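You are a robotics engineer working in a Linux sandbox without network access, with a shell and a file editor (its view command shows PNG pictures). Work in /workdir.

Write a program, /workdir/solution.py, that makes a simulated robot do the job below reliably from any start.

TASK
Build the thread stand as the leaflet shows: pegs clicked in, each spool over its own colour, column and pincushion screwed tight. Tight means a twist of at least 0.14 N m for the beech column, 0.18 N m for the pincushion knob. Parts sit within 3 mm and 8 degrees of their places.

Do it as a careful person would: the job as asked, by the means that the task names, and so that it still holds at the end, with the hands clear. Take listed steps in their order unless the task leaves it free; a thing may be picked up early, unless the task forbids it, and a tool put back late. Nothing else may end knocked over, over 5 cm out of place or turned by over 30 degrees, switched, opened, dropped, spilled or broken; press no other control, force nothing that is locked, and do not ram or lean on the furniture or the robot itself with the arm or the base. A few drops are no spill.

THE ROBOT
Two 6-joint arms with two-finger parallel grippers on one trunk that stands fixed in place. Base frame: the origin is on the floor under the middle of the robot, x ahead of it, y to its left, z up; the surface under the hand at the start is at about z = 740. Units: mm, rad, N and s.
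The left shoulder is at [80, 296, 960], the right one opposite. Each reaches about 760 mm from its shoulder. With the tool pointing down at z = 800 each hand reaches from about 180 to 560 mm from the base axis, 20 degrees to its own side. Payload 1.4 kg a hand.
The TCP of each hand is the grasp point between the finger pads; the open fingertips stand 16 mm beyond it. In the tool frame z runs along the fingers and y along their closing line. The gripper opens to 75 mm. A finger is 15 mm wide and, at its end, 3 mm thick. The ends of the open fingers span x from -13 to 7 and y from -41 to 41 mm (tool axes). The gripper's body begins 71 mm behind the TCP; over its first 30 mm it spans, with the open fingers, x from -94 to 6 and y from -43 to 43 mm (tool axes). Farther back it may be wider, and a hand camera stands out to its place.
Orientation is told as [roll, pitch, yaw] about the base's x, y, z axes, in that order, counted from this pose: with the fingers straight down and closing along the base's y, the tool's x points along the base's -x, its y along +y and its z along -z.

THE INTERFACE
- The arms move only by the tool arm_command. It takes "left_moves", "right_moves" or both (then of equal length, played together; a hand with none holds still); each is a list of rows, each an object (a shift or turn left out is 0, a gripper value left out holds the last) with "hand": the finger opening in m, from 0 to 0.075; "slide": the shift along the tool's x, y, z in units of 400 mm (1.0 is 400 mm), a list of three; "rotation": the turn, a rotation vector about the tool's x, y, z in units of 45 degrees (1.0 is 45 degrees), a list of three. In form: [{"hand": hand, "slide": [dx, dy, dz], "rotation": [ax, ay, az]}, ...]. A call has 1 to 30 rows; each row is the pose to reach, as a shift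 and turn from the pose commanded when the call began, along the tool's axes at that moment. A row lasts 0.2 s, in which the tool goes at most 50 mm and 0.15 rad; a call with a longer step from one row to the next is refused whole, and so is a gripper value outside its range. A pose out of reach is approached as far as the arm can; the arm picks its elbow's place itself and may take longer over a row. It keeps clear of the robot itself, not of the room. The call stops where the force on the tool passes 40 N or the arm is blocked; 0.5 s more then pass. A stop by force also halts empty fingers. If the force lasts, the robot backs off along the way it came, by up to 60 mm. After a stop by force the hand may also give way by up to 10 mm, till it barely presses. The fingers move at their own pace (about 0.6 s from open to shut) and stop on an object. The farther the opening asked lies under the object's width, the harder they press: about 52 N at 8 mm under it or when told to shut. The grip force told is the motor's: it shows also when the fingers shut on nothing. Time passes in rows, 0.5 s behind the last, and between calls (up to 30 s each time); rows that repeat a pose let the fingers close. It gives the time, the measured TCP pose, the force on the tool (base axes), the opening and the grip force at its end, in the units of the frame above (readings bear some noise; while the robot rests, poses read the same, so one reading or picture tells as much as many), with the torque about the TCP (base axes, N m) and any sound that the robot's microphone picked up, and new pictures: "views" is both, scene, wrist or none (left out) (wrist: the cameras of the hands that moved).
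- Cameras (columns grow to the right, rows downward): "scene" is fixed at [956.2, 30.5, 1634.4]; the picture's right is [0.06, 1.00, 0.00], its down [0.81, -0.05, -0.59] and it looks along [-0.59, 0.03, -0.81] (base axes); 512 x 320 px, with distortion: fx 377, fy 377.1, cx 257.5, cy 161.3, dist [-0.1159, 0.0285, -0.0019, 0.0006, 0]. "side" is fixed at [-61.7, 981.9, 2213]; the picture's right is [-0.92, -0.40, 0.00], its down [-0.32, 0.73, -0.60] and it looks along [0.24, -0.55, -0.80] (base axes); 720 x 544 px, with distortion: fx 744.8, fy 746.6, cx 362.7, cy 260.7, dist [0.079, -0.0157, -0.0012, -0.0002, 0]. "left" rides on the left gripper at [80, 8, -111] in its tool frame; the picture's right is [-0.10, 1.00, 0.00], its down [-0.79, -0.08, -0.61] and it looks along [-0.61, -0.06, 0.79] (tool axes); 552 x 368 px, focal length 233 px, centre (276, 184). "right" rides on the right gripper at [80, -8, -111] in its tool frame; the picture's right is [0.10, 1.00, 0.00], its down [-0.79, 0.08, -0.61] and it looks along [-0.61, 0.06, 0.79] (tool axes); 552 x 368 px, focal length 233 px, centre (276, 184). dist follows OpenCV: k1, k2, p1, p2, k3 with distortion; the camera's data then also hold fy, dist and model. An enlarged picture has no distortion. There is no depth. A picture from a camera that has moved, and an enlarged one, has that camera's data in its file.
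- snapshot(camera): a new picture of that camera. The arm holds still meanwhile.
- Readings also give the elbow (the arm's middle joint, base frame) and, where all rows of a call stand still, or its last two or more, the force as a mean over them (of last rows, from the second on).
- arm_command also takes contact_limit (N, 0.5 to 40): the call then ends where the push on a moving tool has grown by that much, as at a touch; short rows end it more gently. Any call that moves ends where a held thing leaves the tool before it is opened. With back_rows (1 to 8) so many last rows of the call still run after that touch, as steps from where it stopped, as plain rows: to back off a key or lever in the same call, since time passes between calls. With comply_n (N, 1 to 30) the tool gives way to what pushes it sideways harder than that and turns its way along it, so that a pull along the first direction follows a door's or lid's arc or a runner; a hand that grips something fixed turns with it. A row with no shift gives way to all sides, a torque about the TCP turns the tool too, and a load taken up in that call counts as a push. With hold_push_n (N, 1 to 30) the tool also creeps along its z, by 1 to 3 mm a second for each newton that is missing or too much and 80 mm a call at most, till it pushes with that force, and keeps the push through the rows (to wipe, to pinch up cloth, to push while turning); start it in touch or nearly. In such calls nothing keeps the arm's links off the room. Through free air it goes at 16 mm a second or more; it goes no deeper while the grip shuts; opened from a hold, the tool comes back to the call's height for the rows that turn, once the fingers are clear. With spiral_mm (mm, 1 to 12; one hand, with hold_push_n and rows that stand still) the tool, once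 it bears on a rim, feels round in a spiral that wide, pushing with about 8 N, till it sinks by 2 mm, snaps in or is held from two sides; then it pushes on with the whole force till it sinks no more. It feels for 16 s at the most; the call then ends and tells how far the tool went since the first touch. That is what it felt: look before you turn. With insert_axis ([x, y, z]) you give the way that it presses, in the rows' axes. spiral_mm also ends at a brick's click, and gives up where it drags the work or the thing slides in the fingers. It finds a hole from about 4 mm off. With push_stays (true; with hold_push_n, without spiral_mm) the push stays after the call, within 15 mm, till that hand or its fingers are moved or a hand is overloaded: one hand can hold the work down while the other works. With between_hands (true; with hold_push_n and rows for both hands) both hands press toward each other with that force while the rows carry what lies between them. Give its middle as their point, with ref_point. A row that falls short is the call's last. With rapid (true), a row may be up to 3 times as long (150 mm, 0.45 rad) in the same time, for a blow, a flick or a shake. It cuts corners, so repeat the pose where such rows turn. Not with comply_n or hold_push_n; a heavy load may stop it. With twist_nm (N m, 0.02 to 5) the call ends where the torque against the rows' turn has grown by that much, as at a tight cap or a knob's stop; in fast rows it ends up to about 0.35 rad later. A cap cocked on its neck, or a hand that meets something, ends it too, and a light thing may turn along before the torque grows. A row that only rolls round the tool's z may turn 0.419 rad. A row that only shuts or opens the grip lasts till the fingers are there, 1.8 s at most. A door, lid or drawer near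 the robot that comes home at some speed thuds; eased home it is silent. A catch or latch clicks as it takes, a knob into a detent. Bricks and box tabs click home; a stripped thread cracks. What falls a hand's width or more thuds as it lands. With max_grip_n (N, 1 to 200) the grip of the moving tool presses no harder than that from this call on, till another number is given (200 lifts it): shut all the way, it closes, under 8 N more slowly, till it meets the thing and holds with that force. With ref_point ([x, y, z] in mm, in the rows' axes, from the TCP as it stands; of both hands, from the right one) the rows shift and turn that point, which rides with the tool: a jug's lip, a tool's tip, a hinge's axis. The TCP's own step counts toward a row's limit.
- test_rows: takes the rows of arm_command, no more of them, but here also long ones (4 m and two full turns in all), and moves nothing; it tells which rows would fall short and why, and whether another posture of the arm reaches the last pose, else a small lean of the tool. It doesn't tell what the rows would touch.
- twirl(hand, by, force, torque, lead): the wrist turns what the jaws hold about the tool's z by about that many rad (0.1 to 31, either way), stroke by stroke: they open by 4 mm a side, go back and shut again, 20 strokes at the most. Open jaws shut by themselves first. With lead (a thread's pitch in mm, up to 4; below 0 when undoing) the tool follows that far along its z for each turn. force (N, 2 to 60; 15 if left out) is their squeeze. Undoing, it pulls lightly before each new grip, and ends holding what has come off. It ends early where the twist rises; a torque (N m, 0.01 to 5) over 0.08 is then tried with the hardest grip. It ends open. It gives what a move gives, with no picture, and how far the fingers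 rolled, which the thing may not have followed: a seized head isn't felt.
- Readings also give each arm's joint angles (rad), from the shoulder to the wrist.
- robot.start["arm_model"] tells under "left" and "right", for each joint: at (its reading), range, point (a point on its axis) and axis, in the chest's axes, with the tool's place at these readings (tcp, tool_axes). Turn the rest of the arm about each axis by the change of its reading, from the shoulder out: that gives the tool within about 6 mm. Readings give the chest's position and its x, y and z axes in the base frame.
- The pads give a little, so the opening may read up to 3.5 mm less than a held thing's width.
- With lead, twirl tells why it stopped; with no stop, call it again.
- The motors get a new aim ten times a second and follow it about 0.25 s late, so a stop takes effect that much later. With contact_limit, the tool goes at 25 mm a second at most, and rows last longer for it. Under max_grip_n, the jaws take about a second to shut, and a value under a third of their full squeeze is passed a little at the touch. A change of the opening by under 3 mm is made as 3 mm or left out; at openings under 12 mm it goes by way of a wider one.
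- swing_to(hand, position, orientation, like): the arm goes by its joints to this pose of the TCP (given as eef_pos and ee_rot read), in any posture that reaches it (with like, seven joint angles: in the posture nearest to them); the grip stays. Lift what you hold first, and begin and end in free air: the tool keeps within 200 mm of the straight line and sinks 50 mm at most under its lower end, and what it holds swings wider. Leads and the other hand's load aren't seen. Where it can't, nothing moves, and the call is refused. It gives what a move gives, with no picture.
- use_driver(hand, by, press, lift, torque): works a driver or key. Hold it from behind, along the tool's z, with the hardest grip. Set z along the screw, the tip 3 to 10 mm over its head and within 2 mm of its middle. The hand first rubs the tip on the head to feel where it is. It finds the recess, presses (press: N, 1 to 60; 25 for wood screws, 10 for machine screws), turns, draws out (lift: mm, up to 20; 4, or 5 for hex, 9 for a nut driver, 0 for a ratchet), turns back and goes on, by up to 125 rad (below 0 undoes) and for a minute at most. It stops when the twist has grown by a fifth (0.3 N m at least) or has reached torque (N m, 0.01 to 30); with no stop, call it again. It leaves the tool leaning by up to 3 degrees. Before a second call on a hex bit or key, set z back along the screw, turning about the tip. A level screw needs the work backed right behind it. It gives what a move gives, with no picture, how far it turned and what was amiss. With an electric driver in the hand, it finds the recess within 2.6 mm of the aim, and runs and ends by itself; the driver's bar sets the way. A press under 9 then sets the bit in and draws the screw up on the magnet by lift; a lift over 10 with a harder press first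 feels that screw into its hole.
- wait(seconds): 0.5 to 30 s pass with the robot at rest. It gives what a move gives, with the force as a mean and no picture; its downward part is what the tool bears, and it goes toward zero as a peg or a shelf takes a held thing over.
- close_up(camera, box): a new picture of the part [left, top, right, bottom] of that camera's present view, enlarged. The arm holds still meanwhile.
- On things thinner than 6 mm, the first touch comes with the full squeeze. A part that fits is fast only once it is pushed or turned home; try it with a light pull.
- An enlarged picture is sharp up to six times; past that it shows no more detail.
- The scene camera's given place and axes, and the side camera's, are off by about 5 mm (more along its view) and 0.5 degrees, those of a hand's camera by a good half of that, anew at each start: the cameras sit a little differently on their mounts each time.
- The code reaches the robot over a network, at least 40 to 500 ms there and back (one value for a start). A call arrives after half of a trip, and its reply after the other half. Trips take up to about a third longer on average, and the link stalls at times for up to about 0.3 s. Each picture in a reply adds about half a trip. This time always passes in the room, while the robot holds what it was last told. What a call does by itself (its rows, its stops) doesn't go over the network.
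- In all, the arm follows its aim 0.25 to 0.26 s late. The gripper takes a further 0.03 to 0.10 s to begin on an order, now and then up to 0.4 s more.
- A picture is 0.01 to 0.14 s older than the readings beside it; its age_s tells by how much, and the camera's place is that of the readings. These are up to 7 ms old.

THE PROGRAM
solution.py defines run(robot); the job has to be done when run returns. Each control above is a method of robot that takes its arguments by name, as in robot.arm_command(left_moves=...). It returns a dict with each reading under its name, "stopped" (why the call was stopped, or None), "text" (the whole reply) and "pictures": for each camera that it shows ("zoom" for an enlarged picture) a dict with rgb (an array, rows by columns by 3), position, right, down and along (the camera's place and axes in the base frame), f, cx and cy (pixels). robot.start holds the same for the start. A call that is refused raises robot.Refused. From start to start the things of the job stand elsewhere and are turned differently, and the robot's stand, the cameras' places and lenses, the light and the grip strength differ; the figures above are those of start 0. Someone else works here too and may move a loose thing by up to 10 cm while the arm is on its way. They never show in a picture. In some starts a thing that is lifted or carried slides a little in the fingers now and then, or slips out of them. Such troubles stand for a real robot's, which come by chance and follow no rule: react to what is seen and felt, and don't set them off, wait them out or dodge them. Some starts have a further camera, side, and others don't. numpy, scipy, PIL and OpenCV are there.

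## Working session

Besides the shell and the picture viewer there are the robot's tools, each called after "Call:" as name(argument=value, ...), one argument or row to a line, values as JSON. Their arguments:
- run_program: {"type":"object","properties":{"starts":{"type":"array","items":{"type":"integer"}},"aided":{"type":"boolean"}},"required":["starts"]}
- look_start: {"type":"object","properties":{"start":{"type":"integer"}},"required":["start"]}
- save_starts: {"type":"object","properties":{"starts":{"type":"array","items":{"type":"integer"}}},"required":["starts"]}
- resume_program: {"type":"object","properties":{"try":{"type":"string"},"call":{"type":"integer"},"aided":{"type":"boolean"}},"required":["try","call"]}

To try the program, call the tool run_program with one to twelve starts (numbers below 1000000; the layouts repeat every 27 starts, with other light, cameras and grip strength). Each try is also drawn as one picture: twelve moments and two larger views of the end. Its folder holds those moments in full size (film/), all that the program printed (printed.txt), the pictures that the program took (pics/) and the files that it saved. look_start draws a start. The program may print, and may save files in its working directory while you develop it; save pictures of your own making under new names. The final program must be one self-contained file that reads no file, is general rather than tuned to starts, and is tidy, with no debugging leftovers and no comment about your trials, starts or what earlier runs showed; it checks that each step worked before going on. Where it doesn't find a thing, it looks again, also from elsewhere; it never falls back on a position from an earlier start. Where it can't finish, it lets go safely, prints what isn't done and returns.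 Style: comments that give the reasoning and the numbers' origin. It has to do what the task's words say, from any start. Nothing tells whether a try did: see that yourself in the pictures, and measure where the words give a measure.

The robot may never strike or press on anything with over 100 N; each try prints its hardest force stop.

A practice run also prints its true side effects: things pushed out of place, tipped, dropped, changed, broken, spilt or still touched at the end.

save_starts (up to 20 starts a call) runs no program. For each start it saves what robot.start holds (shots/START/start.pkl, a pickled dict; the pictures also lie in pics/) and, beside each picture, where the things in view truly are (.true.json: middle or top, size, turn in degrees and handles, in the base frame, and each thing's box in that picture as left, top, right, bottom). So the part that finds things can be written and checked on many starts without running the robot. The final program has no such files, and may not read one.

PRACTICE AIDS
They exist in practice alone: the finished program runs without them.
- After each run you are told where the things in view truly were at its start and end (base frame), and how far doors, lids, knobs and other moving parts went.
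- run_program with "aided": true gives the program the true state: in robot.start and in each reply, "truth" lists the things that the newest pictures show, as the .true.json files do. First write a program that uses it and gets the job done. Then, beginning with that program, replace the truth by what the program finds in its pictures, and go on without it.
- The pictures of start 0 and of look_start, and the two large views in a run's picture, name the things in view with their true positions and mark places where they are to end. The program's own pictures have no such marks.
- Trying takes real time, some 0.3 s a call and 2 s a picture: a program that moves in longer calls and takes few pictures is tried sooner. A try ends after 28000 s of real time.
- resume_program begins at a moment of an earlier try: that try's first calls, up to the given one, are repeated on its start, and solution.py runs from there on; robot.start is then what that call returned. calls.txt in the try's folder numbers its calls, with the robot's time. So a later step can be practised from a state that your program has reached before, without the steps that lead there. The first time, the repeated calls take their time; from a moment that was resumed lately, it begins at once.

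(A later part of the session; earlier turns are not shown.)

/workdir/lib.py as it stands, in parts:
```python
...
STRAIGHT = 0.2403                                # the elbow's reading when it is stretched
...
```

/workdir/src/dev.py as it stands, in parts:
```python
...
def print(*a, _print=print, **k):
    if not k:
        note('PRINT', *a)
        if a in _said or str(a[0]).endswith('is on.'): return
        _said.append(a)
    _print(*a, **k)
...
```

```bash
cd /workdir && cat src/p2_arm.py; sed -n 1,50p src/p5_bench.py
```

```text
# ---------------------------------------------------------------------------------------- calibration

class Calibration:
    """A Kalman filter over the errors of both arms and the places of the things that stand upright.

    A thing stays put and level while a camera moves round it; that is all the filter goes by.
    """

    OFFSET, SAG = slice(0, 6), slice(6, 9)
    MOUNT, CAMERA, STRETCH = (slice(first, first + 6) for first in (9, 15, 21))      # a shift and a turn each
    # The spreads cover the errors that the robot's description owns up to: 2 to 6 degrees at the
    # hand, and about 3 mm and 0.3 degrees at its camera's mount.
    SPREAD = np.r_[np.repeat([0.05, 0.015, 10.0, 0.025, 3.0, 0.005], [6, 3, 3, 3, 3, 3]), 12, 2, 2, 0.003, 0.016, 0.012]
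    # What the model leaves unexplained in one sighting (mm and rad).
    UNEXPLAINED = np.diag(np.repeat([1.0, 0.003], 3) ** 2)
    # Nothing shows where the whole scene stands, or how it is turned. So the left arm's mount sets that.
    DATUM = [HEADING, 9, 10, 14]

    def __init__(self):
        self.state = np.zeros(0)
        self.covariance = np.zeros((0, 0))

    def enrol(self, values, spreads):
        """Adds unknowns and returns their indices."""
        slots = len(self.state) + np.arange(len(values))
        self.state = np.r_[self.state, values]
        self.covariance = np.pad(self.covariance, (0, len(values)))
        self.loosen(slots, spreads)
        return slots

    def loosen(self, slots, spreads):
        self.covariance[slots, slots] += np.square(spreads)

    def update(self, slots, misfit, noise, gate=30.0):
        """Makes misfit(state[slots]) small. Returns False, and changes nothing, if it is past belief."""
        state = self.state
        for _ in range(3):
            values = misfit(state[slots] + np.vstack([0 * slots, 1e-5 * np.eye(len(slots))]))
            slope = (values[1:] - values[0]).T / 1e-5
            surprise = slope @ (state - self.state)[slots] - values[0]
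            cross = self.covariance[:, slots] @ slope.T
            weight = inv(slope @ cross[slots] + noise)
            state = self.state + cross @ weight @ surprise
        if surprise @ weight @ surprise > gate:
            return False
        self.state = state
        self.covariance -= cross @ weight @ cross.T
        self.covariance = (self.covariance + self.covariance.T) / 2
        return True


# ---------------------------------------------------------------------------------------- the arms

class Arm:
    """One arm, steered joint by joint.

    Friction makes each joint trail its command by a nearly constant angle, a centimetre or more at the
    hand. So a command leads the wanted angle by that lag, which is learnt from move to move.
    """

    LAG = np.array([0.013, 0.033, 0.027, 0.026, 0.022, 0.020])   # read off free moves
    STIFFNESS = np.array([70.0, 76.0, 76.0, 9.0, 9.0, 4.8])      # N m / rad, from pressing on the table
    # The readings are the motors'. Against the hand camera's picture, a motor runs ahead of its link by
    # a share of its own lag, and by its gear's play.
    WIND_UP = np.array([0.13, 0.055, 0.055, 0.10, 0.11, 0.11])
    PLAY = np.array([0.0022, 0.0, 0.0, 0.0007, 0.0013, 0.0013])
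    KICK_YIELD = 0.45                                            # a joint moves by this share of a kick's excess
    HAND = 260.0                                                 # from the wrist to the fingertips
    WIDEST = 75.0

    def __init__(self, robot, side, calibration):
        self.robot, self.side, self.calibration = robot, side, calibration
        self.sign = 1.0 if side == "left" else -1.0
        self.mount = shift(np.round(robot.start["chest position"]) + MOUNT * [1, self.sign, 1])
        spreads = Calibration.SPREAD.copy()
        spreads[Calibration.DATUM] *= 0.0 if side == "left" else 1.4
        self.slots = calibration.enrol(0 * spreads, spreads)
        self.lags = np.array([self.LAG, self.LAG])               # going up and going down
        self.kicks = 0.006 + self.lags                           # the least kicks that move the joints
        self.command, self.adrift = None, True                   # in joint angles; adrift while it is only a guess
        self.read(robot.start)
        self.held, self.source = None, None                      # what it carries, and its pose when it took that
        self.gripping = False                                    # whether the fingers are told to shut
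        self.cast = np.zeros(2)                                  # the camera's colour cast
        self.heard = ""
        picture = robot.start["pictures"][side]
        camera = shift(picture["position"])
        axes = np.transpose([picture[name] for name in ("right", "down", "along")])
        camera[:3, :3] = Rotation.from_matrix(axes).as_matrix()
        self.lens = inv(self.mount @ chain(self.reading)) @ camera
        self.focal, self.centre = picture["f"], np.array([picture["cx"], picture["cy"]])
        self.size = np.array(np.shape(picture["rgb"])[1::-1])

    def read(self, reply):
        """Takes the joint angles from a reply. They come in steps of 0.1 degree; the position refines them."""
        raw = reply[self.side + "_joint angles"]
        q = np.array([-self.sign * raw[0], raw[1], raw[3], raw[4],
                      self.sign * (raw[5] - np.pi / 2), self.sign * raw[6]])
        told = shift(reply[self.side + "_eef_pos"])
        told[:3, :3] = Rotation.from_euler("xyz", reply[self.side + "_ee_rot"]).as_matrix()
        weights = 1 / np.repeat([0.1, 0.0006], 3)
        slope = jacobian(q) * weights[:, None]
        error = difference(told @ DOWN, self.mount @ chain(q)) * weights
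        self.reading = q + np.linalg.solve(slope.T @ slope + np.eye(6) / 0.0006 ** 2, slope.T @ error)
        self.command = self.reading if self.command is None else self.command
        load = self.command - self.reading
        self.q = self.reading - self.WIND_UP * load - self.PLAY * np.tanh(load / 0.003)
        self.opening = reply[self.side + "_width"]
        self.force = np.array(reply[self.side + "_force"])
        self.moment = np.array(reply[self.side + "_moment"])

    # ---- where the hand truly is

    @staticmethod
    def true_angles(errors, q):
        """The links' angles with the motors' offsets and the sag under the arm's weight."""
        unfolded = unfold(q)
        hand = -130 * np.sin(unfolded[..., 3])          # the hand's weight acts about 130 mm below the wrist
        whole = unfolded[..., 1] + hand
        levers = np.stack([whole, whole - UPPER_ARM * np.sin(q[..., SHOULDER]), hand], -1) / 400
        angles = q + errors[..., Calibration.OFFSET]
        angles[..., SHOULDER:YAW] += errors[..., Calibration.SAG] * levers
        return angles

    def true_mount(self, errors, q):
        """The mount's pose. Over the elbow's last 0.65 rad to stretched, it seems to move by up to 15 mm and a degree."""
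        stretch = np.maximum(1 - (q[..., ELBOW, None] - STRAIGHT) / 0.65, 0)
        error = errors[..., Calibration.MOUNT] + stretch * errors[..., Calibration.STRETCH]
        return self.mount @ shift(error[..., :3]) @ turn(error[..., 3:])

    def true_lens(self, errors):
        error = errors[..., Calibration.CAMERA]
        return shift(error[..., :3]) @ self.lens @ turn(error[..., 3:])

    def true_tool(self, errors, q):
        return self.true_mount(errors, q) @ chain(self.true_angles(errors, q))

    @property
    def errors(self):
        return self.calibration.state[self.slots]

    def tool(self, q=None):
        return self.true_tool(self.errors, self.q if q is None else q)

    pose = property(tool)

    def locate(self, point, q=None):
        """Where a point of the tool is in the room."""
        return carry(self.tool(q), point[None])[..., 0, :]

    def joints(self, pose):
        """The angles at which the tool truly has this pose."""
        q = unchain(inv(self.mount) @ pose)
        for share in (1, 0.7, 0.7, 0.7, 0.7):
            q = q + share * (unchain(inv(self.true_mount(self.errors, q)) @ pose) - self.true_angles(self.errors, q))
        return q

    def margin(self, pose):
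        """The leeway at this pose, less 0.1 for each millimetre past the first three that the arm falls short of it."""
        q = self.joints(pose)
        return leeway(q) - 0.1 * np.maximum(norm((self.tool(q) - pose)[..., :3, 3], axis=-1) - 3, 0)

    # ---- commands

    def resume(self):
        """Makes the command known again, at the start or after a stop, without moving the hand."""
        pose = self.mount @ chain(self.reading)
        angles = Rotation.from_matrix((pose @ DOWN)[:3, :3]).as_euler("xyz")
        try:
            reply = self.robot.swing_to(hand=self.side, position=pose[:3, 3].tolist(), orientation=angles.tolist())
        except self.robot.Refused:                # too near the robot's body; the guess will do to get away
            note("      resume refused")  #dev
            return
        self.command, self.adrift = self.reading, False
        self.read(reply)

    def play(self, commands, opening=None):
        """Sends joint commands, a row each, split where a row would pass 50 mm or 0.15 rad."""
        if self.adrift:
            self.resume()
        before = self.q  #dev
        rows = [self.command]
        for command in np.clip(commands, LOWEST, HIGHEST):
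            step = difference(chain(command), chain(rows[-1]))
            count = int(max(norm(step[:3]) / 47, norm(step[3:]) / 0.142)) + 1
            rows.extend(np.linspace(rows[-1], command, count + 1)[1:])
        for first in range(1, len(rows), 30):
            batch = np.array(rows[first:first + 30])
            steps = difference(inv(chain(self.command)) @ chain(batch), np.eye(4))
            moves = [{"slide": (step[:3] / 400).tolist(), "rotation": (step[3:] / (np.pi / 4)).tolist()}
                     for step in steps]
            if opening is not None:
                moves[0]["hand"], self.gripping = min(opening, self.WIDEST) / 1000, opening == 0
            reply = self.robot.arm_command(**{self.side + "_moves": moves})
            trouble = reply["stopped"] or ("out of reach" in reply["text"] and "out of reach")
            self.command, self.adrift = (None, True) if trouble else (batch[-1], self.adrift)
            self.read(reply)
            played(self, before, batch)  #dev
            self.heard += reply["text"]
            if trouble:
                raise Setback(f"the {self.side} arm was stopped: {trouble}")

    def lead(self, path):
        """The commands that make the joints follow a path, and the way each joint's last run went."""
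        steps = np.diff(np.vstack([self.q, path]), axis=0)
        sense = np.sign(steps) * (abs(steps).sum(0) > 0.004)      # smaller steps can't be made this way
        for row in range(1, len(sense)):
            sense[row] = np.where(abs(steps[row]) > 1e-5, sense[row], sense[row - 1])
        lags = np.where(sense > 0, self.lags[0], self.lags[1]) * sense
        last_run = (np.cumprod(sense[::-1] == sense[-1], axis=0) * steps[::-1]).sum(0)
        return np.vstack([self.q + 0.7 * lags[0], path + lags]), last_run

    def glide(self, path, opening=None, free=True):
        """Follows joint angles, a row each, and ends without load. A move through free air tells the lags."""
        commands, last_run = self.lead(path)
        self.play([*commands, commands[-1], commands[-1], path[-1]], opening)
        if free:
            short = np.clip((path[-1] - self.q) * np.sign(last_run), -0.01, 0.01)
            self.lags += 0.5 * short * np.array([last_run > 0.015, last_run < -0.015])
            self.lags = np.clip(self.lags, 0.3 * self.LAG, 2 * self.LAG)

    def bear_along(self, path, force, point):
        """Follows joint angles while a point of the tool presses down, and stays under that load."""
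        commands, _ = self.lead(path)
        commands += [self.bearing(force, point, q) for q in (self.q, *path)]
        self.play([*commands, commands[-1]])

    def relax(self, opening=None):
        """Takes all load off the joints; then, if an opening is given, moves the fingers."""
        if self.adrift or (abs(self.command - self.q) > 0.5 * self.LAG).any():
            self.play([self.q] * 2)
        if opening is not None:
            self.play([self.q] * 4, opening)

    def line(self, pose, speed=12.0, **options):
        """Takes the tool straight to a pose, by speed mm a row at most."""
        start = self.tool()
        step = difference(pose, start)
        count = int(1.5 * max(norm(step[:3]), 320 * norm(step[3:])) / speed) + 2
        poses = displaced(start, np.outer(ease(count), step))
        self.glide(fold(unfold(self.joints(poses)), least_bend=0.18), **options)

    # The last millimetres. A joint that is led slowly sticks and then jumps by 2 to 6 mm at the hand, but a
    # short kick moves it by less. Heading and elbow rest meanwhile: the wrist does the aiming, which tilts
    # the hand by a degree at most, and the shoulder alone swings the hand down on a known arc.

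    def poised(self, pose, height):
        """The tool's pose from which the shoulder alone lowers it by height to this pose."""
        q = self.joints(pose)
        q[SHOULDER] += height / jacobian(q)[2, SHOULDER]
        return self.tool(q)

    def solve(self, point, target):
        """The angles that take a point of the tool to a target by shoulder and wrist alone."""
        q, free = self.q.copy(), [SHOULDER, PITCH, YAW]
        for _ in range(4):
            slope = (self.locate(point, q + 1e-5 * np.eye(6)[free]) - self.locate(point, q)).T / 1e-5
            q[free] += np.linalg.solve(slope, target - self.locate(point, q))
        return q

    def aside(self, point, target):
        """By how much the shoulder's arc takes a point of the tool past a target."""
        return self.HAND * norm((self.solve(point, target) - self.q)[[PITCH, YAW]])

    def kick(self, step):
        """Moves joints by a few milliradians, with a command that lasts for one row only."""
        start, sense = self.q, np.sign(step)
        ways = np.array([sense > 0, sense < 0])
        kick = (self.kicks * ways).sum(0) + np.minimum(abs(step), 0.02) / self.KICK_YIELD
        self.play([start + sense * kick, start + step, start + step])
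        short = np.clip(abs(step) - sense * (self.q - start), -0.004, 0.004)
        self.kicks = np.clip(self.kicks + ways * 0.4 * short / self.KICK_YIELD, 0.5 * self.LAG, 2.2 * self.LAG)

    def aim(self, point, target, within, height=0.0, slack=1.0, kicks=8):
        """Brings a point of the tool onto the shoulder's arc through a target, height (give or take slack) above it."""
        for _ in range(kicks):
            step = self.solve(point, target) - self.q
            rise = -jacobian(self.q)[2, SHOULDER]
            step[SHOULDER] -= height / rise
            step *= abs(step) * (0, rise / slack, 0, self.HAND / within, self.HAND / within, 0) > 1
            if not step.any():
                break
            self.kick(step)

    def bearing(self, force, point, q):
        """The commands' share that makes a point of the tool press down with a force."""
        slope = (self.locate(point, q + 1e-5 * np.eye(6)) - self.locate(point, q))[:, 2] / 1e-5
        return -force * slope / 1000 / self.STIFFNESS

    def lower(self, height):
        """Swings the hand down by the shoulder alone. What stops it short bears 0.4 N for each millimetre."""
        step = -height / jacobian(self.q)[2, SHOULDER]
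        self.play(self.q + np.outer(self.lags[0, SHOULDER] + step * np.minimum(np.arange(7) / 4, 1), np.eye(6)[SHOULDER]))

    def press(self, force, point, wiggle=0.0):
        """Presses a point of the tool down on what it touches, while the wrist urges it round with wiggle N."""
        command = self.q + self.bearing(force, point, self.q) + self.lags[0] * np.eye(6)[SHOULDER]
        rows = list(np.linspace(self.command, command, 4)[1:])
        if wiggle:
            # Once round, once back, and then fading, so that a wrist that is free ends where it began.
            ring = (circle(1.0, 6) @ np.eye(6)[[PITCH, YAW]])[[*range(6), *range(5, -1, -1), 4, 2, 0, 4, 2, 0]]
            sizes = np.outer(np.r_[np.ones(12), np.linspace(0.95, 0.55, 6)], self.LAG + wiggle * self.HAND / 1000 / self.STIFFNESS)
            rows.extend(command + sizes * ring)
        self.play([*rows, command, command])


def ease(count):
    """Shares of a way for count rows, with a gentle start and end."""
    return (1 - np.cos(np.linspace(0, np.pi, count + 1)[1:])) / 2


# ---------------------------------------------------------------------------------------- the work place

class Bench:
    """The two arms and what is known to stand before them."""

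    CHEST, LEDGE = 130.0, (165.0, 875.0)     # how far ahead the robot's own front reaches; and its ledge, and how high
    SIGHT = np.array([-np.sin(0.3), 0, np.cos(0.3)])   # the middle of the camera's sector that the fingers leave free
    # The share of a model's edges that a picture has to bear out. Things that are there reach 0.45 to 0.8.
    CREDIBLE = 0.4

    def __init__(self, robot):
        self.Refused = robot.Refused
        self.surveyed = self.clear = False
        self.calibration = Calibration()
        self.arms = [Arm(robot, side, self.calibration) for side in ("left", "right")]
        self.base = Thing(BASE, shift([430, 0, BASE.foot]))      # until it is found: in the middle of the arms' reach
        self.things = [self.base]
        self.discs = None                                        # the colours under the sockets
        self.working = None                                      # the arm that has the space
        self.approached = np.eye(4)                              # where the tool last went to work
        self.mishaps = []                                        # those such poses at which the work went wrong
        self.vacant = []                                         # flat places that parts have been taken from
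        self.heft = 7.5                                          # the upward pull with which the base is turned
        self.leaflet = np.inf                                    # how far ahead the leaflet may begin
        # The hands travel above this: at first above the tallest part, the column.
        self.floor = TRAY + COLUMN.shape.top

    def solids(self, *without):
        return np.vstack([np.zeros((0, 5))] + [thing.solids() for thing in self.things if thing not in without])

    @property
    def stand(self):
        """The base and all that has been mounted on it."""
        return [thing for thing in self.things if thing.mounted or thing is self.base]

    @property
    def top(self):
        """How high the stand reaches as it now is."""
        return max(thing.solids()[:, 4].max() for thing in self.stand)

    @property
    def free_arms(self):
        return [arm for arm in self.arms if not arm.held]

    # ---- moving about

    def clearance(self, tools, points, solids, floor=TRAY):
        """How near points that ride with the tool come to anything, for each of the tool's poses."""
```

```bash
cd /workdir && grep -n "PLAN bobbin" runs/031_start27/notes.txt; awk '/PLAN bobbin/{c++} c==2' runs/031_start27/notes.txt | cut -c1-150 | head -70
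```

```text
539:PLAN bobbin call 685 t=1336 real 2452 [(np.float64(2.1), 'left', 20), (np.float64(2.2), 'left', 20), (np.float64(2.2), 'left', 20)]
565:PLAN bobbin call 714 t=1382 real 2538 [(np.float64(2.4), 'right', 20), (np.float64(3.1), 'right', 30)]
620:PLAN bobbin call 799 t=1493 real 2742 [(np.float64(2.2), 'right', None), (np.float64(2.2), 'right', None)]
668:PLAN bobbin call 871 t=1572 real 2937 [(np.float64(2.2), 'right', None), (np.float64(2.7), 'right', None)]
717:PLAN bobbin call 943 t=1649 real 3108 [(np.float64(2.3), 'right', None), (np.float64(2.8), 'right', None)]
PLAN bobbin call 714 t=1382 real 2538 [(np.float64(2.4), 'right', 20), (np.float64(3.1), 'right', 30)]
     #245 spot bobbin sup 0.63 cov 1.00 [-2.   1.1  0.6] [-0.1  0.   0.3] T(416 -326 750 y-180 t0)
      new slots bobbin True
     #246 spot bobbin sup 0.65 cov 1.00 [ 0.4 -0.1 -0. ] [ 0.  -0.2  0. ] T(416 -326 750 y-180 t0)
   down [-0.3 -3.8  0.1] [-0.4 -0.1  0.4]
     #247 spot bobbin sup 0.77 cov 1.00 [-0.2  0.8 -0.1] [ 0.  -0.1 -0. ] T(416 -326 750 y-180 t0)
   aimed [-0.2 -2.9  0.3] [ 2.6 -0.3  2.1]
   shut bobbin 19.4
     #248 held bobbin sup 0.73 cov 0.75 [-0.1  0.  -0.3] [-0.   0.1 -0.1] T(422 -332 788 y-178 t2)
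     #249 held bobbin sup 0.70 cov 0.75 [ 0. -0.  0.] [ 0. -0. -0.] T(463 53 886 y-94 t3)
     #250 base base sup 0.49 cov 0.72 [-0.5 -1.   0.2] [-0.3 -0.1  0.1] T(443 81 760 y92 t0)
     #251 inspect shelf sup 0.68 cov 0.78 [-0.1  0.8 -0.5] [-0.5 -0.3 -0.2] T(442 81 849 y-26 t0)
   line_up aside 1.0 tilt 1.0 height 17.4
     #252 held bobbin sup 0.70 cov 0.75 [ 0. -0.  0.] [ 0. -0. -0.] T(462 53 882 y-94 t3)
     #253 base base sup 0.49 cov 0.72 [ 0.5 -0.3  0.3] [-0.2 -0.1 -0.1] T(443 81 760 y92 t0)
     #254 inspect shelf sup 0.67 cov 0.74 [ 0.   0.6 -0.5] [ 0.1  0.  -0. ] T(442 81 849 y-26 t0)
   line_up aside 1.6 tilt 1.1 height 13.3
     #255 held bobbin sup 0.70 cov 0.75 [ 0. -0.  0.] [ 0. -0. -0.] T(462 53 881 y-93 t3)
     #256 base base sup 0.49 cov 0.72 [-0.1 -0.2  0.2] [-0.2 -0.1  0. ] T(443 81 760 y92 t0)
     #257 inspect shelf sup 0.68 cov 0.72 [-0.   0.8 -0.5] [ 0. -0. -0.] T(442 81 849 y-26 t0)
   line_up aside 1.6 tilt 1.0 height 12.5
   aimed [-0.3  1. ] 71
     #258 held bobbin sup 0.69 cov 0.75 [ 0. -0.  0.] [ 0. -0. -0.] T(463 50 873 y-94 t4)
     #259 base base sup 0.49 cov 0.71 [-0.7  0.4  0.3] [-0.1 -0.1  0.2] T(443 81 760 y92 t0)
     #260 inspect shelf sup 0.71 cov 0.64 [-0.   0.7 -0.5] [ 0.  -0.   0.8] T(442 81 849 y-26 t0)
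   line_up aside 2.1 tilt 2.3 height 4.6
     #261 held bobbin sup 0.70 cov 0.75 [ 0. -0.  0.] [ 0. -0. -0.] T(459 51 877 y-93 t2)
     #262 base base sup 0.48 cov 0.72 [ 1.4 -0.9 -0.2] [-0.2 -0.1 -0.3] T(443 81 760 y92 t0)
     #263 inspect shelf sup 0.70 cov 0.66 [ 0.1  1.  -0.6] [0.  0.  0.1] T(442 81 849 y-26 t0)
   line_up aside 4.3 tilt 1.4 height 8.1
   aimed [-1.2 -1.4] 38
     #264 held bobbin sup 0.68 cov 0.75 [ 0. -0.  0.] [ 0. -0. -0.] T(463 51 878 y-93 t4)
     #265 base base sup 0.50 cov 0.73 [-1.9  0.8  0.2] [-0.3 -0.   0.2] T(443 81 760 y92 t0)
     #266 inspect shelf sup 0.71 cov 0.69 [ 0.1  1.  -0.6] [-0.1  0.   0.1] T(442 81 849 y-26 t0)
   line_up aside 1.6 tilt 2.2 height 9.0
     #267 held bobbin sup 0.66 cov 0.75 [ 0. -0.  0.] [ 0. -0. -0.] T(458 52 874 y-92 t1)
     #268 base base sup 0.50 cov 0.72 [ 0.5  0.1 -0. ] [-0.2 -0.1  0. ] T(443 81 760 y92 t0)
     #269 inspect shelf sup 0.71 cov 0.66 [-0.   0.8 -0.6] [ 0.1 -0.1 -0. ] T(442 81 849 y-26 t0)
   line_up aside 5.3 tilt 1.2 height 5.8
   aimed [0.9 1.9] 47
     #270 held bobbin sup 0.77 cov 0.75 [-0.1 -0.1  0.1] [ 0.2 -0.7  0.4] T(463 52 876 y-92 t4)
     #271 base base sup 0.49 cov 0.72 [ 1.2 -1.1  0.4] [-0.2 -0.1 -0.1] T(443 81 760 y92 t0)
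     #272 inspect shelf sup 0.69 cov 0.68 [-0.   1.  -0.6] [ 0.1 -0.  -0. ] T(442 81 849 y-26 t0)
   line_up aside 1.0 tilt 2.4 height 7.1
     #273 held bobbin sup 0.74 cov 0.76 [-0. -0. -0.] [ 0. -0. -0.] T(460 52 875 y-92 t1)
     #274 base base sup 0.50 cov 0.72 [-0.4  0.  -0.5] [-0.2  0.  -0. ] T(443 81 760 y92 t0)
     #275 inspect shelf sup 0.72 cov 0.65 [ 0.1  1.1 -0.7] [-0.1  0.1 -0. ] T(442 81 849 y-26 t0)
   line_up aside 2.6 tilt 0.8 height 5.9
   aimed [-4.5  1.3] 48
     #276 held bobbin sup 0.76 cov 0.76 [ 0. -0.  0.] [ 0. -0. -0.] T(459 49 870 y-91 t2)
     #277 base base sup 0.49 cov 0.72 [-0.  -1.2  0.2] [-0.3 -0.1 -0.1] T(443 81 760 y92 t0)
     #278 inspect shelf sup 0.65 cov 0.65 [ 0.   1.2 -0.8] [-0.1  0.  13.6] T(442 81 849 y-26 t0)
   line_up aside 12.7 tilt 3.2 height 1.4
PRINT Setback: the bobbin can't be lined up with its seat.
SETBACK the bobbin can't be lined up with its seat call 797 t=1489 real 2736
```

```bash
cd /workdir && awk '$1>=728 && $1<=800' runs/031_start27/plays.txt | cut -c1-220; cat src/p1_geometry.py | sed -n 60,170p
```

```text
729 r glide travel 30 -96.3 357.1 2257.4 28.7 4.4 -30.3 | 747.5 487.6 -1277.1 873.8 317.8 645.6 | 755.6 487.5 -1270.9 876.1 299.3 656.0 | 1.8 1.6 0.1
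733 r glide line 8 659.2 844.6 986.5 904.9 303.7 625.7 | -6.7 21.1 -4.8 1.9 16.5 -0.1 | -1.0 7.8 -0.5 0.0 2.7 0.9 | 0.2 1.2 1.0
737 r glide line 7 658.2 852.4 986.0 904.9 306.4 626.6 | -6.8 14.0 -6.5 3.8 14.4 1.1 | -0.1 -1.5 4.9 -1.4 0.3 1.1 | 5.9 4.4 2.8
741 r kick aim 3 658.1 850.9 990.9 903.5 306.7 627.7 | 0.0 10.4 0.0 -3.3 -5.3 0.0 | 3.8 -0.0 24.0 -22.8 -21.3 -0.1 | 1.2 0.9 -0.3
742 r kick aim 3 662.0 850.9 1014.9 880.6 285.4 627.7 | 0.0 0.0 0.0 0.0 4.7 0.0 | -1.7 -1.2 4.7 1.2 -0.9 0.1 | 8.1 5.9 2.2
743 r kick aim 3 660.3 849.7 1019.6 881.8 284.5 627.7 | 0.0 0.0 0.0 -6.7 10.6 0.0 | 0.7 -0.8 9.5 -18.8 1.9 -0.3 | 8.7 5.5 1.1
744 r kick aim 3 661.0 848.9 1029.1 863.0 286.4 627.5 | 0.0 -6.9 0.0 3.7 6.4 0.0 | -0.4 -8.2 4.8 0.9 0.1 0.5 | 8.4 5.9 2.5
745 r kick aim 3 660.6 840.7 1033.8 863.9 286.5 628.0 | 0.0 0.0 0.0 0.0 7.7 0.0 | 0.2 -0.9 26.9 -2.0 -0.4 0.2 | 10.6 7.6 2.0
746 r kick aim 3 660.8 839.8 1060.7 861.8 286.1 628.2 | 0.0 -13.6 0.0 -23.7 7.5 0.0 | 1.7 -9.3 -0.3 -21.8 0.1 0.2 | 5.5 3.8 1.3
747 r kick aim 3 662.5 830.5 1060.4 840.0 286.2 628.4 | 0.0 0.0 0.0 0.0 2.4 0.0 | -2.0 -1.5 3.1 -2.4 0.7 -1.2 | 8.2 5.2 2.8
748 r kick aim 3 660.6 829.1 1063.5 837.6 286.9 627.2 | 0.0 0.0 0.0 -2.2 7.2 0.0 | 0.1 1.0 -1.4 0.7 3.5 3.8 | 7.0 5.0 1.5
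752 r glide line 9 660.7 830.1 1062.1 838.3 290.4 630.9 | -7.6 35.1 -81.3 69.3 29.0 -5.3 | -3.9 13.6 -41.1 46.0 18.1 -6.6 | -9.6 -5.0 -3.3
756 r kick aim 3 656.9 843.7 1021.0 884.3 308.5 624.3 | 0.0 0.0 0.0 -14.0 -8.5 0.0 | 1.9 -1.7 4.8 -14.0 -26.5 1.0 | 4.5 3.4 1.1
757 r kick aim 3 658.7 842.0 1025.8 870.3 282.0 625.3 | 0.0 0.0 0.0 -3.9 12.7 0.0 | 1.7 -1.0 2.7 -6.4 15.7 1.9 | 7.6 4.5 3.2
758 r kick aim 3 660.4 841.0 1028.5 863.9 297.7 627.3 | 0.0 0.0 0.0 0.0 -7.7 0.0 | -0.8 -1.4 19.6 -2.0 -24.8 -1.0 | 8.2 5.2 1.6
759 r kick aim 3 659.7 839.6 1048.1 861.8 272.9 626.2 | 0.0 0.0 0.0 -15.3 19.2 0.0 | -0.0 1.0 -0.8 -17.1 17.7 1.1 | 9.0 6.0 2.6
760 r kick aim 3 659.7 840.5 1047.3 844.7 290.6 627.3 | 0.0 -6.9 0.0 2.7 0.0 0.0 | -2.7 0.3 -1.8 6.9 -2.8 6.3 | 1.3 1.1 -0.8
761 r kick aim 3 656.9 840.8 1045.5 851.6 287.8 633.6 | 0.0 0.0 0.0 -2.1 14.0 0.0 | 0.8 -0.9 3.5 -1.8 8.7 2.0 | 7.4 6.0 2.0
762 r kick aim 3 657.7 839.9 1048.9 849.8 296.5 635.7 | 0.0 0.0 0.0 -3.1 3.4 0.0 | -0.2 -0.6 12.6 -0.7 2.3 4.0 | 8.3 5.8 2.6
763 r kick aim 3 657.5 839.3 1061.6 849.0 298.8 639.6 | 0.0 -12.5 0.0 -13.4 2.5 0.0 | 3.0 -15.9 -2.3 -6.5 -1.3 -0.8 | 1.4 1.4 1.0
767 r glide line 9 660.5 823.3 1059.2 842.5 297.5 638.9 | -6.9 44.0 -82.3 69.3 25.2 -4.2 | -0.6 35.6 -60.1 63.7 20.2 -1.1 | 0.1 0.5 -1.4
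771 r kick aim 3 660.0 859.0 999.2 906.3 317.8 637.8 | 0.0 0.0 0.0 -14.2 -14.7 0.0 | 0.3 -0.4 0.5 -20.4 -31.3 -0.3 | 4.0 2.2 0.6
772 r kick aim 3 660.3 858.6 999.7 885.8 286.5 637.5 | 0.0 0.0 0.0 5.8 15.7 0.0 | 0.6 -1.8 6.0 -1.8 9.1 -1.2 | 9.0 5.8 2.2
773 r kick aim 3 660.8 856.8 1005.7 884.1 295.6 636.4 | 0.0 0.0 0.0 2.1 4.7 0.0 | -0.8 -0.0 5.4 0.3 0.0 0.5 | 7.7 6.2 1.6
774 r kick aim 3 660.0 856.8 1011.1 884.4 295.6 636.9 | 0.0 0.0 0.0 -2.9 7.2 0.0 | -1.4 -0.1 16.1 -2.9 1.7 3.3 | 9.5 7.9 2.7
775 r kick aim 3 658.6 856.7 1027.2 881.5 297.2 640.2 | 0.0 -12.9 0.0 -14.1 10.5 0.0 | 3.3 -22.5 4.6 -20.6 5.4 -0.1 | 3.0 2.1 0.2
776 r kick aim 3 661.9 834.2 1031.9 860.9 302.6 640.1 | 0.0 6.9 0.0 2.6 -4.9 0.0 | -2.5 0.1 11.1 -1.2 -13.1 1.2 | 4.9 4.7 0.7
777 r kick aim 3 659.4 834.3 1043.0 859.6 289.5 641.3 | 0.0 0.0 0.0 -6.2 16.0 0.0 | -0.5 0.4 0.8 -0.1 13.7 0.8 | 7.4 4.9 1.8
778 r kick aim 3 658.9 834.7 1043.8 859.6 303.2 642.1 | 0.0 0.0 0.0 -6.9 3.9 0.0 | -1.9 -0.2 2.2 -12.0 2.8 2.5 | 6.8 5.4 0.2
782 r glide line 9 657.0 834.5 1046.0 847.6 306.0 644.6 | -4.4 50.1 -105.1 95.2 12.3 -0.4 | 1.2 46.1 -88.7 88.1 5.1 -1.2 | 1.1 1.5 -0.9
786 r kick aim 3 658.2 880.6 957.3 935.6 311.1 643.4 | 0.0 0.0 0.0 -6.0 -8.1 0.0 | 0.3 -1.7 2.0 -0.8 -17.7 3.7 | 7.1 5.0 1.7
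787 r kick aim 3 658.5 878.9 959.3 934.8 293.4 647.1 | 0.0 0.0 0.0 -6.4 9.5 0.0 | -1.3 -0.6 18.6 -11.2 4.5 2.6 | 7.9 6.6 1.3
788 r kick aim 3 657.2 878.3 977.9 923.6 297.9 649.7 | 0.0 -10.0 0.0 -11.0 9.4 0.0 | -1.6 -6.6 1.9 -15.2 5.5 4.7 | 4.7 3.9 2.2
789 r kick aim 3 655.5 871.7 979.7 908.4 303.5 654.4 | 0.0 0.0 0.0 2.9 9.7 0.0 | 5.0 -0.1 -0.4 -0.0 1.5 -2.3 | 1.9 1.0 1.3
790 r kick aim 3 660.5 871.6 979.4 908.4 305.0 652.1 | 0.0 0.0 0.0 3.4 -7.0 0.0 | -2.6 0.2 -0.5 5.5 -15.2 3.8 | -0.1 0.2 -1.6
791 r kick aim 3 657.9 871.7 978.8 913.9 289.8 655.9 | 0.0 0.0 0.0 0.0 16.6 0.0 | -1.6 -0.3 6.1 -0.3 15.5 2.4 | 1.1 1.4 -0.2
792 r kick aim 3 656.3 871.4 984.9 913.7 305.3 658.3 | 0.0 0.0 0.0 -6.3 6.3 0.0 | 0.2 -0.3 5.2 -5.9 2.7 4.4 | 4.0 2.4 1.4
793 r kick aim 3 656.5 871.2 990.1 907.8 308.0 662.7 | 0.0 -8.9 0.0 -4.5 4.0 0.0 | 0.4 -8.3 15.4 -0.6 -2.2 0.4 | 6.2 5.7 -0.1
797 r glide line 9 656.9 862.9 1005.5 907.2 305.8 663.1 | -5.1 71.3 -154.8 81.5 18.9 -2.2 | 1.9 66.4 -138.0 86.7 12.4 0.1 | -4.9 -3.5 -2.2
798 r relax recover 2 658.8 929.3 867.5 993.9 318.2 663.2 | 0.0 0.0 0.0 0.0 0.0 0.0 | 1.0 -3.8 16.4 -5.5 -3.5 0.2 | 9.5 6.8 1.6
799 r glide line 9 659.8 925.6 883.9 988.4 314.7 663.4 | 1.0 7.6 -118.0 110.6 0.4 0.1 | -0.5 6.9 -108.1 113.4 -7.8 1.7 | 10.1 7.0 3.4
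def difference(pose, origin):
    """The shift and the rotation vector, in the outer axes, that lead from origin to pose."""
    matrices = pose[..., :3, :3] @ np.swapaxes(origin[..., :3, :3], -1, -2)
    vectors = Rotation.from_matrix(matrices.reshape(-1, 3, 3)).as_rotvec()
    return np.concatenate([(pose - origin)[..., :3, 3], vectors.reshape(matrices.shape[:-1])], -1)


def displaced(pose, step):
    """The inverse of difference."""
    moved = turn(step[..., 3:]) @ pose
    moved[..., :3, 3] = pose[..., :3, 3] + step[..., :3]
    return moved


def tilt_of(pose):
    return np.arccos(np.clip(pose[..., 2, 2], -1, 1))


def yaw_of(pose):
    return np.arctan2(pose[..., 1, 0] - pose[..., 0, 1], pose[..., 0, 0] + pose[..., 1, 1])


def unspun(pose):
    """The pose with the same axis whose y is level, as for a round thing that has toppled along its x."""
    return shift(pose[:3, 3]) @ about(Z, np.arctan2(pose[1, 2], pose[0, 2])) @ about(Y, tilt_of(pose))


def grid(*axes):
    """All combinations of the values on the axes, one to a row."""
    return np.stack(np.meshgrid(*axes, indexing="ij"), -1).reshape(-1, len(axes)).astype(float)


def span(half, step):
    return step * np.arange(-round(half / step), round(half / step) + 1)


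def circle(radius, count):
    angles = np.arange(count) * 2 * np.pi / count
    return radius * np.c_[np.cos(angles), np.sin(angles)]


# ---------------------------------------------------------------------------------------- the arm's chain
# The lengths and limits are those of robot.start["arm_model"], put in closed form so that thousands
# of hand poses can be weighed at once. The joints are heading, shoulder, elbow, wrist pitch, wrist
# yaw and roll; the first four move the wrist in one upright plane.

HEADING, SHOULDER, ELBOW, PITCH, YAW, ROLL = range(6)
MOUNT = np.array([60.0, 300.0, 0.0])             # the left heading axis, from the chest
SHOULDER_OUT, UPPER_ARM, FOREARM, WRIST = 20.0, 264.0, 252.24, 74.0
STRAIGHT = 0.2403                                # the elbow's reading when it is stretched
FLANGE_TO_TCP = shift([44.0, 0.0, 166.33])
DOWN = np.diag([-1.0, 1.0, -1.0, 1.0])           # the tool at roll, pitch and yaw 0
# The joints' ranges. The heading is kept to the front and the elbow to its bent side.
LOWEST = np.array([-1.8, -1.52, STRAIGHT + 0.05, -1.52, -1.52, -2.04])
HIGHEST = np.array([1.8, 2.04, 3.03, 1.52, 1.52, 2.04])
# A pose keeps this far inside them, as the commands have to lead the joints. The elbow keeps further
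# from stretched, where it could no longer move the hand outward.
RESERVE = np.array([0.08, 0.08, 0.2, 0.08, 0.08, 0.08])


def unfold(q):
    """Joint angles -> heading, the wrist's reach and height, the hand's pitch, wrist yaw, roll."""
    heading, shoulder, elbow, pitch, yaw, roll = np.moveaxis(q, -1, 0)
    forearm = shoulder + elbow - STRAIGHT
    reach = UPPER_ARM * np.sin(shoulder) + FOREARM * np.sin(forearm)
    height = UPPER_ARM * np.cos(shoulder) + FOREARM * np.cos(forearm)
    return np.stack([heading, reach, height, shoulder + elbow + pitch - np.pi, yaw, roll], -1)


def fold(unfolded, least_bend=0.0):
    """The inverse of unfold. A wrist that is too far out keeps its height and is drawn in."""
    heading, reach, height, hand, yaw, roll = np.moveaxis(unfolded, -1, 0)
    squares, product = UPPER_ARM ** 2 + FOREARM ** 2, 2 * UPPER_ARM * FOREARM
    reach = np.minimum(reach, np.sqrt(np.maximum(squares + product * np.cos(least_bend) - height ** 2, 0)))
    bend = np.arccos(np.clip((reach ** 2 + height ** 2 - squares) / product, -1, 1))
    shoulder = np.arctan2(reach, height) - np.arctan2(FOREARM * np.sin(bend), UPPER_ARM + FOREARM * np.cos(bend))
    elbow = bend + STRAIGHT
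    return np.stack([heading, shoulder, elbow, hand + np.pi - shoulder - elbow, yaw, roll], -1)


def chain(q):
    """The tool's pose, from the arm's mount, if the arm were as its drawing says."""
    heading, reach, height, hand, yaw, roll = np.moveaxis(unfold(q), -1, 0)
    wrist = shift(np.stack([SHOULDER_OUT + reach, 0 * reach, height], -1))
    return (about(Z, heading) @ wrist @ about(Y, hand) @ shift(-WRIST * Z)
            @ about(X, yaw) @ about(Z, roll) @ DOWN @ FLANGE_TO_TCP)


def unchain(pose):
    """The inverse of chain. A pose out of reach gives a stretched elbow."""
    flange = pose @ inv(FLANGE_TO_TCP) @ DOWN
    heading = np.arctan2(flange[..., 1, 3], flange[..., 0, 3])
    flange = about(Z, -heading) @ flange
    hand = np.arctan2(flange[..., 0, 2], flange[..., 2, 2])
    return fold(np.stack([heading,
                          flange[..., 0, 3] - SHOULDER_OUT + WRIST * np.sin(hand),
                          flange[..., 2, 3] + WRIST * np.cos(hand),
                          hand,
                          np.arcsin(np.clip(-flange[..., 1, 2], -1, 1)),
                          np.arctan2(flange[..., 1, 0], flange[..., 1, 1])], -1))


def jacobian(q):
    return difference(chain(q + 1e-5 * np.eye(6)), chain(q)).T / 1e-5


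def leeway(q):
    """How far the joint nearest to a limit is from it; below 0 the pose can't be held."""
    return (np.minimum(q - LOWEST, HIGHEST - q) - RESERVE).min(-1)
```

```bash
cd /workdir && cat > k1.py <<'EOF'
import sys, glob, numpy as np
from lib import *
np.set_printoptions(linewidth=220, suppress=True, precision=1)
for d in sorted(glob.glob('runs/03[01]_start*')):
    rows = []
    for l in open(d + '/plays.txt'):
        p = l.split('|'); h = p[0].split()
        if h[2] != 'kick': continue
        q = np.array(h[5:], float) / 1e3; c = np.array(p[1].split(), float); m = np.array(p[2].split(), float); F = np.array(p[3].split(), float)
        rad = np.array([np.cos(q[0]), np.sin(q[0]), 0])
        rows.append((int(h[0]), h[1] == 'r', q[2] - STRAIGHT, m[2], F @ rad))
    R = np.array(rows)
    out = []
    for s in (0, 1):
        r = R[R[:, 1] == s]
        for lo, hi in ((0, .6), (.6, .9), (.9, 1.3), (1.3, 3)):
            k = r[(r[:, 2] >= lo) & (r[:, 2] < hi)]
            out.append('%3d %5.1f %5.1f' % (len(k), k[:, 3].mean(), k[:, 4].mean()) if len(k) else ' ' * 15)
        out.append('#')
    print(d[5:], ' | '.join(out))
EOF
python3 k1.py
```

```text
030_start15                 |  14   0.5  -0.8 |  14   0.4   2.9 |  22   0.1   0.0 | # |  10   0.5  -1.5 |  32   1.2   2.0 |   5   0.2   0.1 |   5  -0.1  -0.6 | #
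030_start2  16   5.8   4.0 |  34   0.3  -0.1 |  15  -0.1  -0.1 |   5   0.0   0.3 | # |  38  -4.9  -0.4 |  38   1.2   1.9 |  12  -0.1  -0.4 |   9   0.1  -0.4 | #
030_start33                 |  18  -0.0   0.7 |  14  -0.1  -0.1 |   1  -0.2   0.1 | # |                 |   6   0.3  -1.3 |  20   0.1  -0.5 |   9   0.1   1.5 | #
030_start38   1  -2.7   4.1 |  16  -0.2   2.2 |   8  -0.1   0.6 |  17  -0.0   1.0 | # |   5   1.0  -0.2 |  18  -0.2  -0.2 |  13  -0.1   0.2 |   2   0.4   0.6 | #
030_start40                 |   9  -0.0  -1.8 |  18   0.2  -0.4 |   7   0.2   0.3 | # |                 |  21  -0.0  -2.7 |  22   0.1   0.2 |   5   0.1   1.1 | #
030_start41                 |   7  -0.0  -1.5 |  23  -0.0  -1.5 |  22  -0.0   0.2 | # |  18   0.1  -3.1 |  16  -0.1   0.4 |   7  -0.0   1.1 |   6  -0.1   0.9 | #
030_start43                 |   4  -3.8  -9.9 |  19   0.1   1.6 |  10  -0.2  -0.1 | # |                 |                 |                 |                 | #
030_start46   5   0.0  -1.7 |   8   0.1  -3.1 |   9   0.0   0.9 |   3   0.2  -0.4 | # |   3   1.9  -2.4 |  10   0.0   1.4 |  14  -0.1  -0.2 |   2   0.1  -1.3 | #
030_start49  26   2.0   1.5 |  12  -0.2  -0.9 |   2  -0.3  -0.7 |   1  -0.5  -0.6 | # |  11  -0.2   2.2 |  32   0.4  -0.9 |  10  -0.3  -0.2 |  11  -0.2  -0.0 | #
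030_start50                 |  26   1.4   1.4 |  13   0.0   1.9 |   3  -0.6  -0.2 | # |                 |   5   0.1  -1.9 |  22  -0.1  -2.3 |   6  -0.1  -1.3 | #
030_start51  27   5.3   4.2 |  11   3.1   0.7 |  29   0.1   0.8 |   3  -0.2   1.3 | # |  23   0.1  -1.8 |   8  -0.2   0.7 |                 |   3   0.1  -1.2 | #
030_start53                 |   5  -0.1   3.1 |   4  -0.2   1.3 |  11   0.2  -0.2 | # |                 |  14  -0.0   1.2 |  13  -0.3   0.4 |   9   0.0   1.5 | #
031_start27  28   3.6   3.0 |  10   4.4   1.5 |  23   0.0   0.6 |   7   0.4   0.9 | # |  12  12.4   8.4 |  86   9.1   6.4 |  35   8.1   6.8 |   6  -0.1   0.0 | #
031_start28  13   1.1  -1.7 |  29   0.3  -0.3 |   9  -0.0   0.2 |   6   0.0  -6.0 | # |  10   2.2  -0.3 |  27  -0.1  -1.2 |   9  -0.0  -0.5 |   6   0.3   0.9 | #
031_start30                 |  36   3.0   2.7 |  36  -1.0  -0.7 |   7  -0.1  -1.2 | # |                 |   1   0.1 -11.0 |                 |   1  -0.2  -0.7 | #
031_start31                 |   2  -0.8  -0.4 |   8  -0.1  -3.5 |  23  -0.0  -0.7 | # |                 |  17  -0.0  -2.7 |  35   0.1  -0.4 |   7   0.1   1.2 | #
031_start32   7   0.7  -3.7 |   6  -0.8  -3.9 |   9   0.2  -1.3 |  11  -0.1   0.6 | # |                 |  26   0.5  -0.1 |  15  -0.0   2.2 |   6  -0.0   1.0 | #
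031_start34   1   2.6  -4.2 |   4   2.1   4.9 |  14  -0.1   0.1 |  12   0.2  -0.2 | # |                 |  10  -0.2   1.0 |  13  -0.6  -2.1 |  12  -0.0  -1.8 | #
031_start35  26   5.8   4.2 |  20   2.1   4.5 |   2  -0.1   3.5 |   4  -0.3  -0.2 | # |                 |  48   0.6   1.7 |  28   0.1   1.8 |   5  -0.0   0.8 | #
031_start36   2   6.3   7.6 |   1  -0.8  -3.6 |   1  -3.0   3.6 |  24  -0.1  -0.6 | # |                 |  10   0.1   0.2 |  17   0.1   0.1 |   4  -0.2  -0.1 | #
031_start39                 |   6   2.2   4.4 |  28   1.3   2.6 |  15  -0.1   2.1 | # |                 |                 |  55  -0.1  -0.1 |  14  -0.2   1.4 | #
031_start43                 |   6   4.8   3.4 |  23   0.2   0.6 |  23   0.1   1.9 | # |  19  -0.6  -0.9 |  32   1.1   2.0 |                 |   2  -0.3   3.1 | #
031_start45                 |  21   0.1  -2.3 |  36  -0.0  -0.5 |   7  -0.1  -0.3 | # |  26  -5.6  -7.4 |  18   0.0  -6.2 |   5  -0.0   0.4 |   1   0.2   1.3 | #
031_start47   7   0.3  -2.9 |  11  -0.2  -3.6 |  10   0.0  -0.4 |  10   0.1  -0.2 | # |   4   3.8  -4.7 |  13   0.2   0.2 |   6   0.1  -3.6 |   2  -0.4   0.2 | #
```

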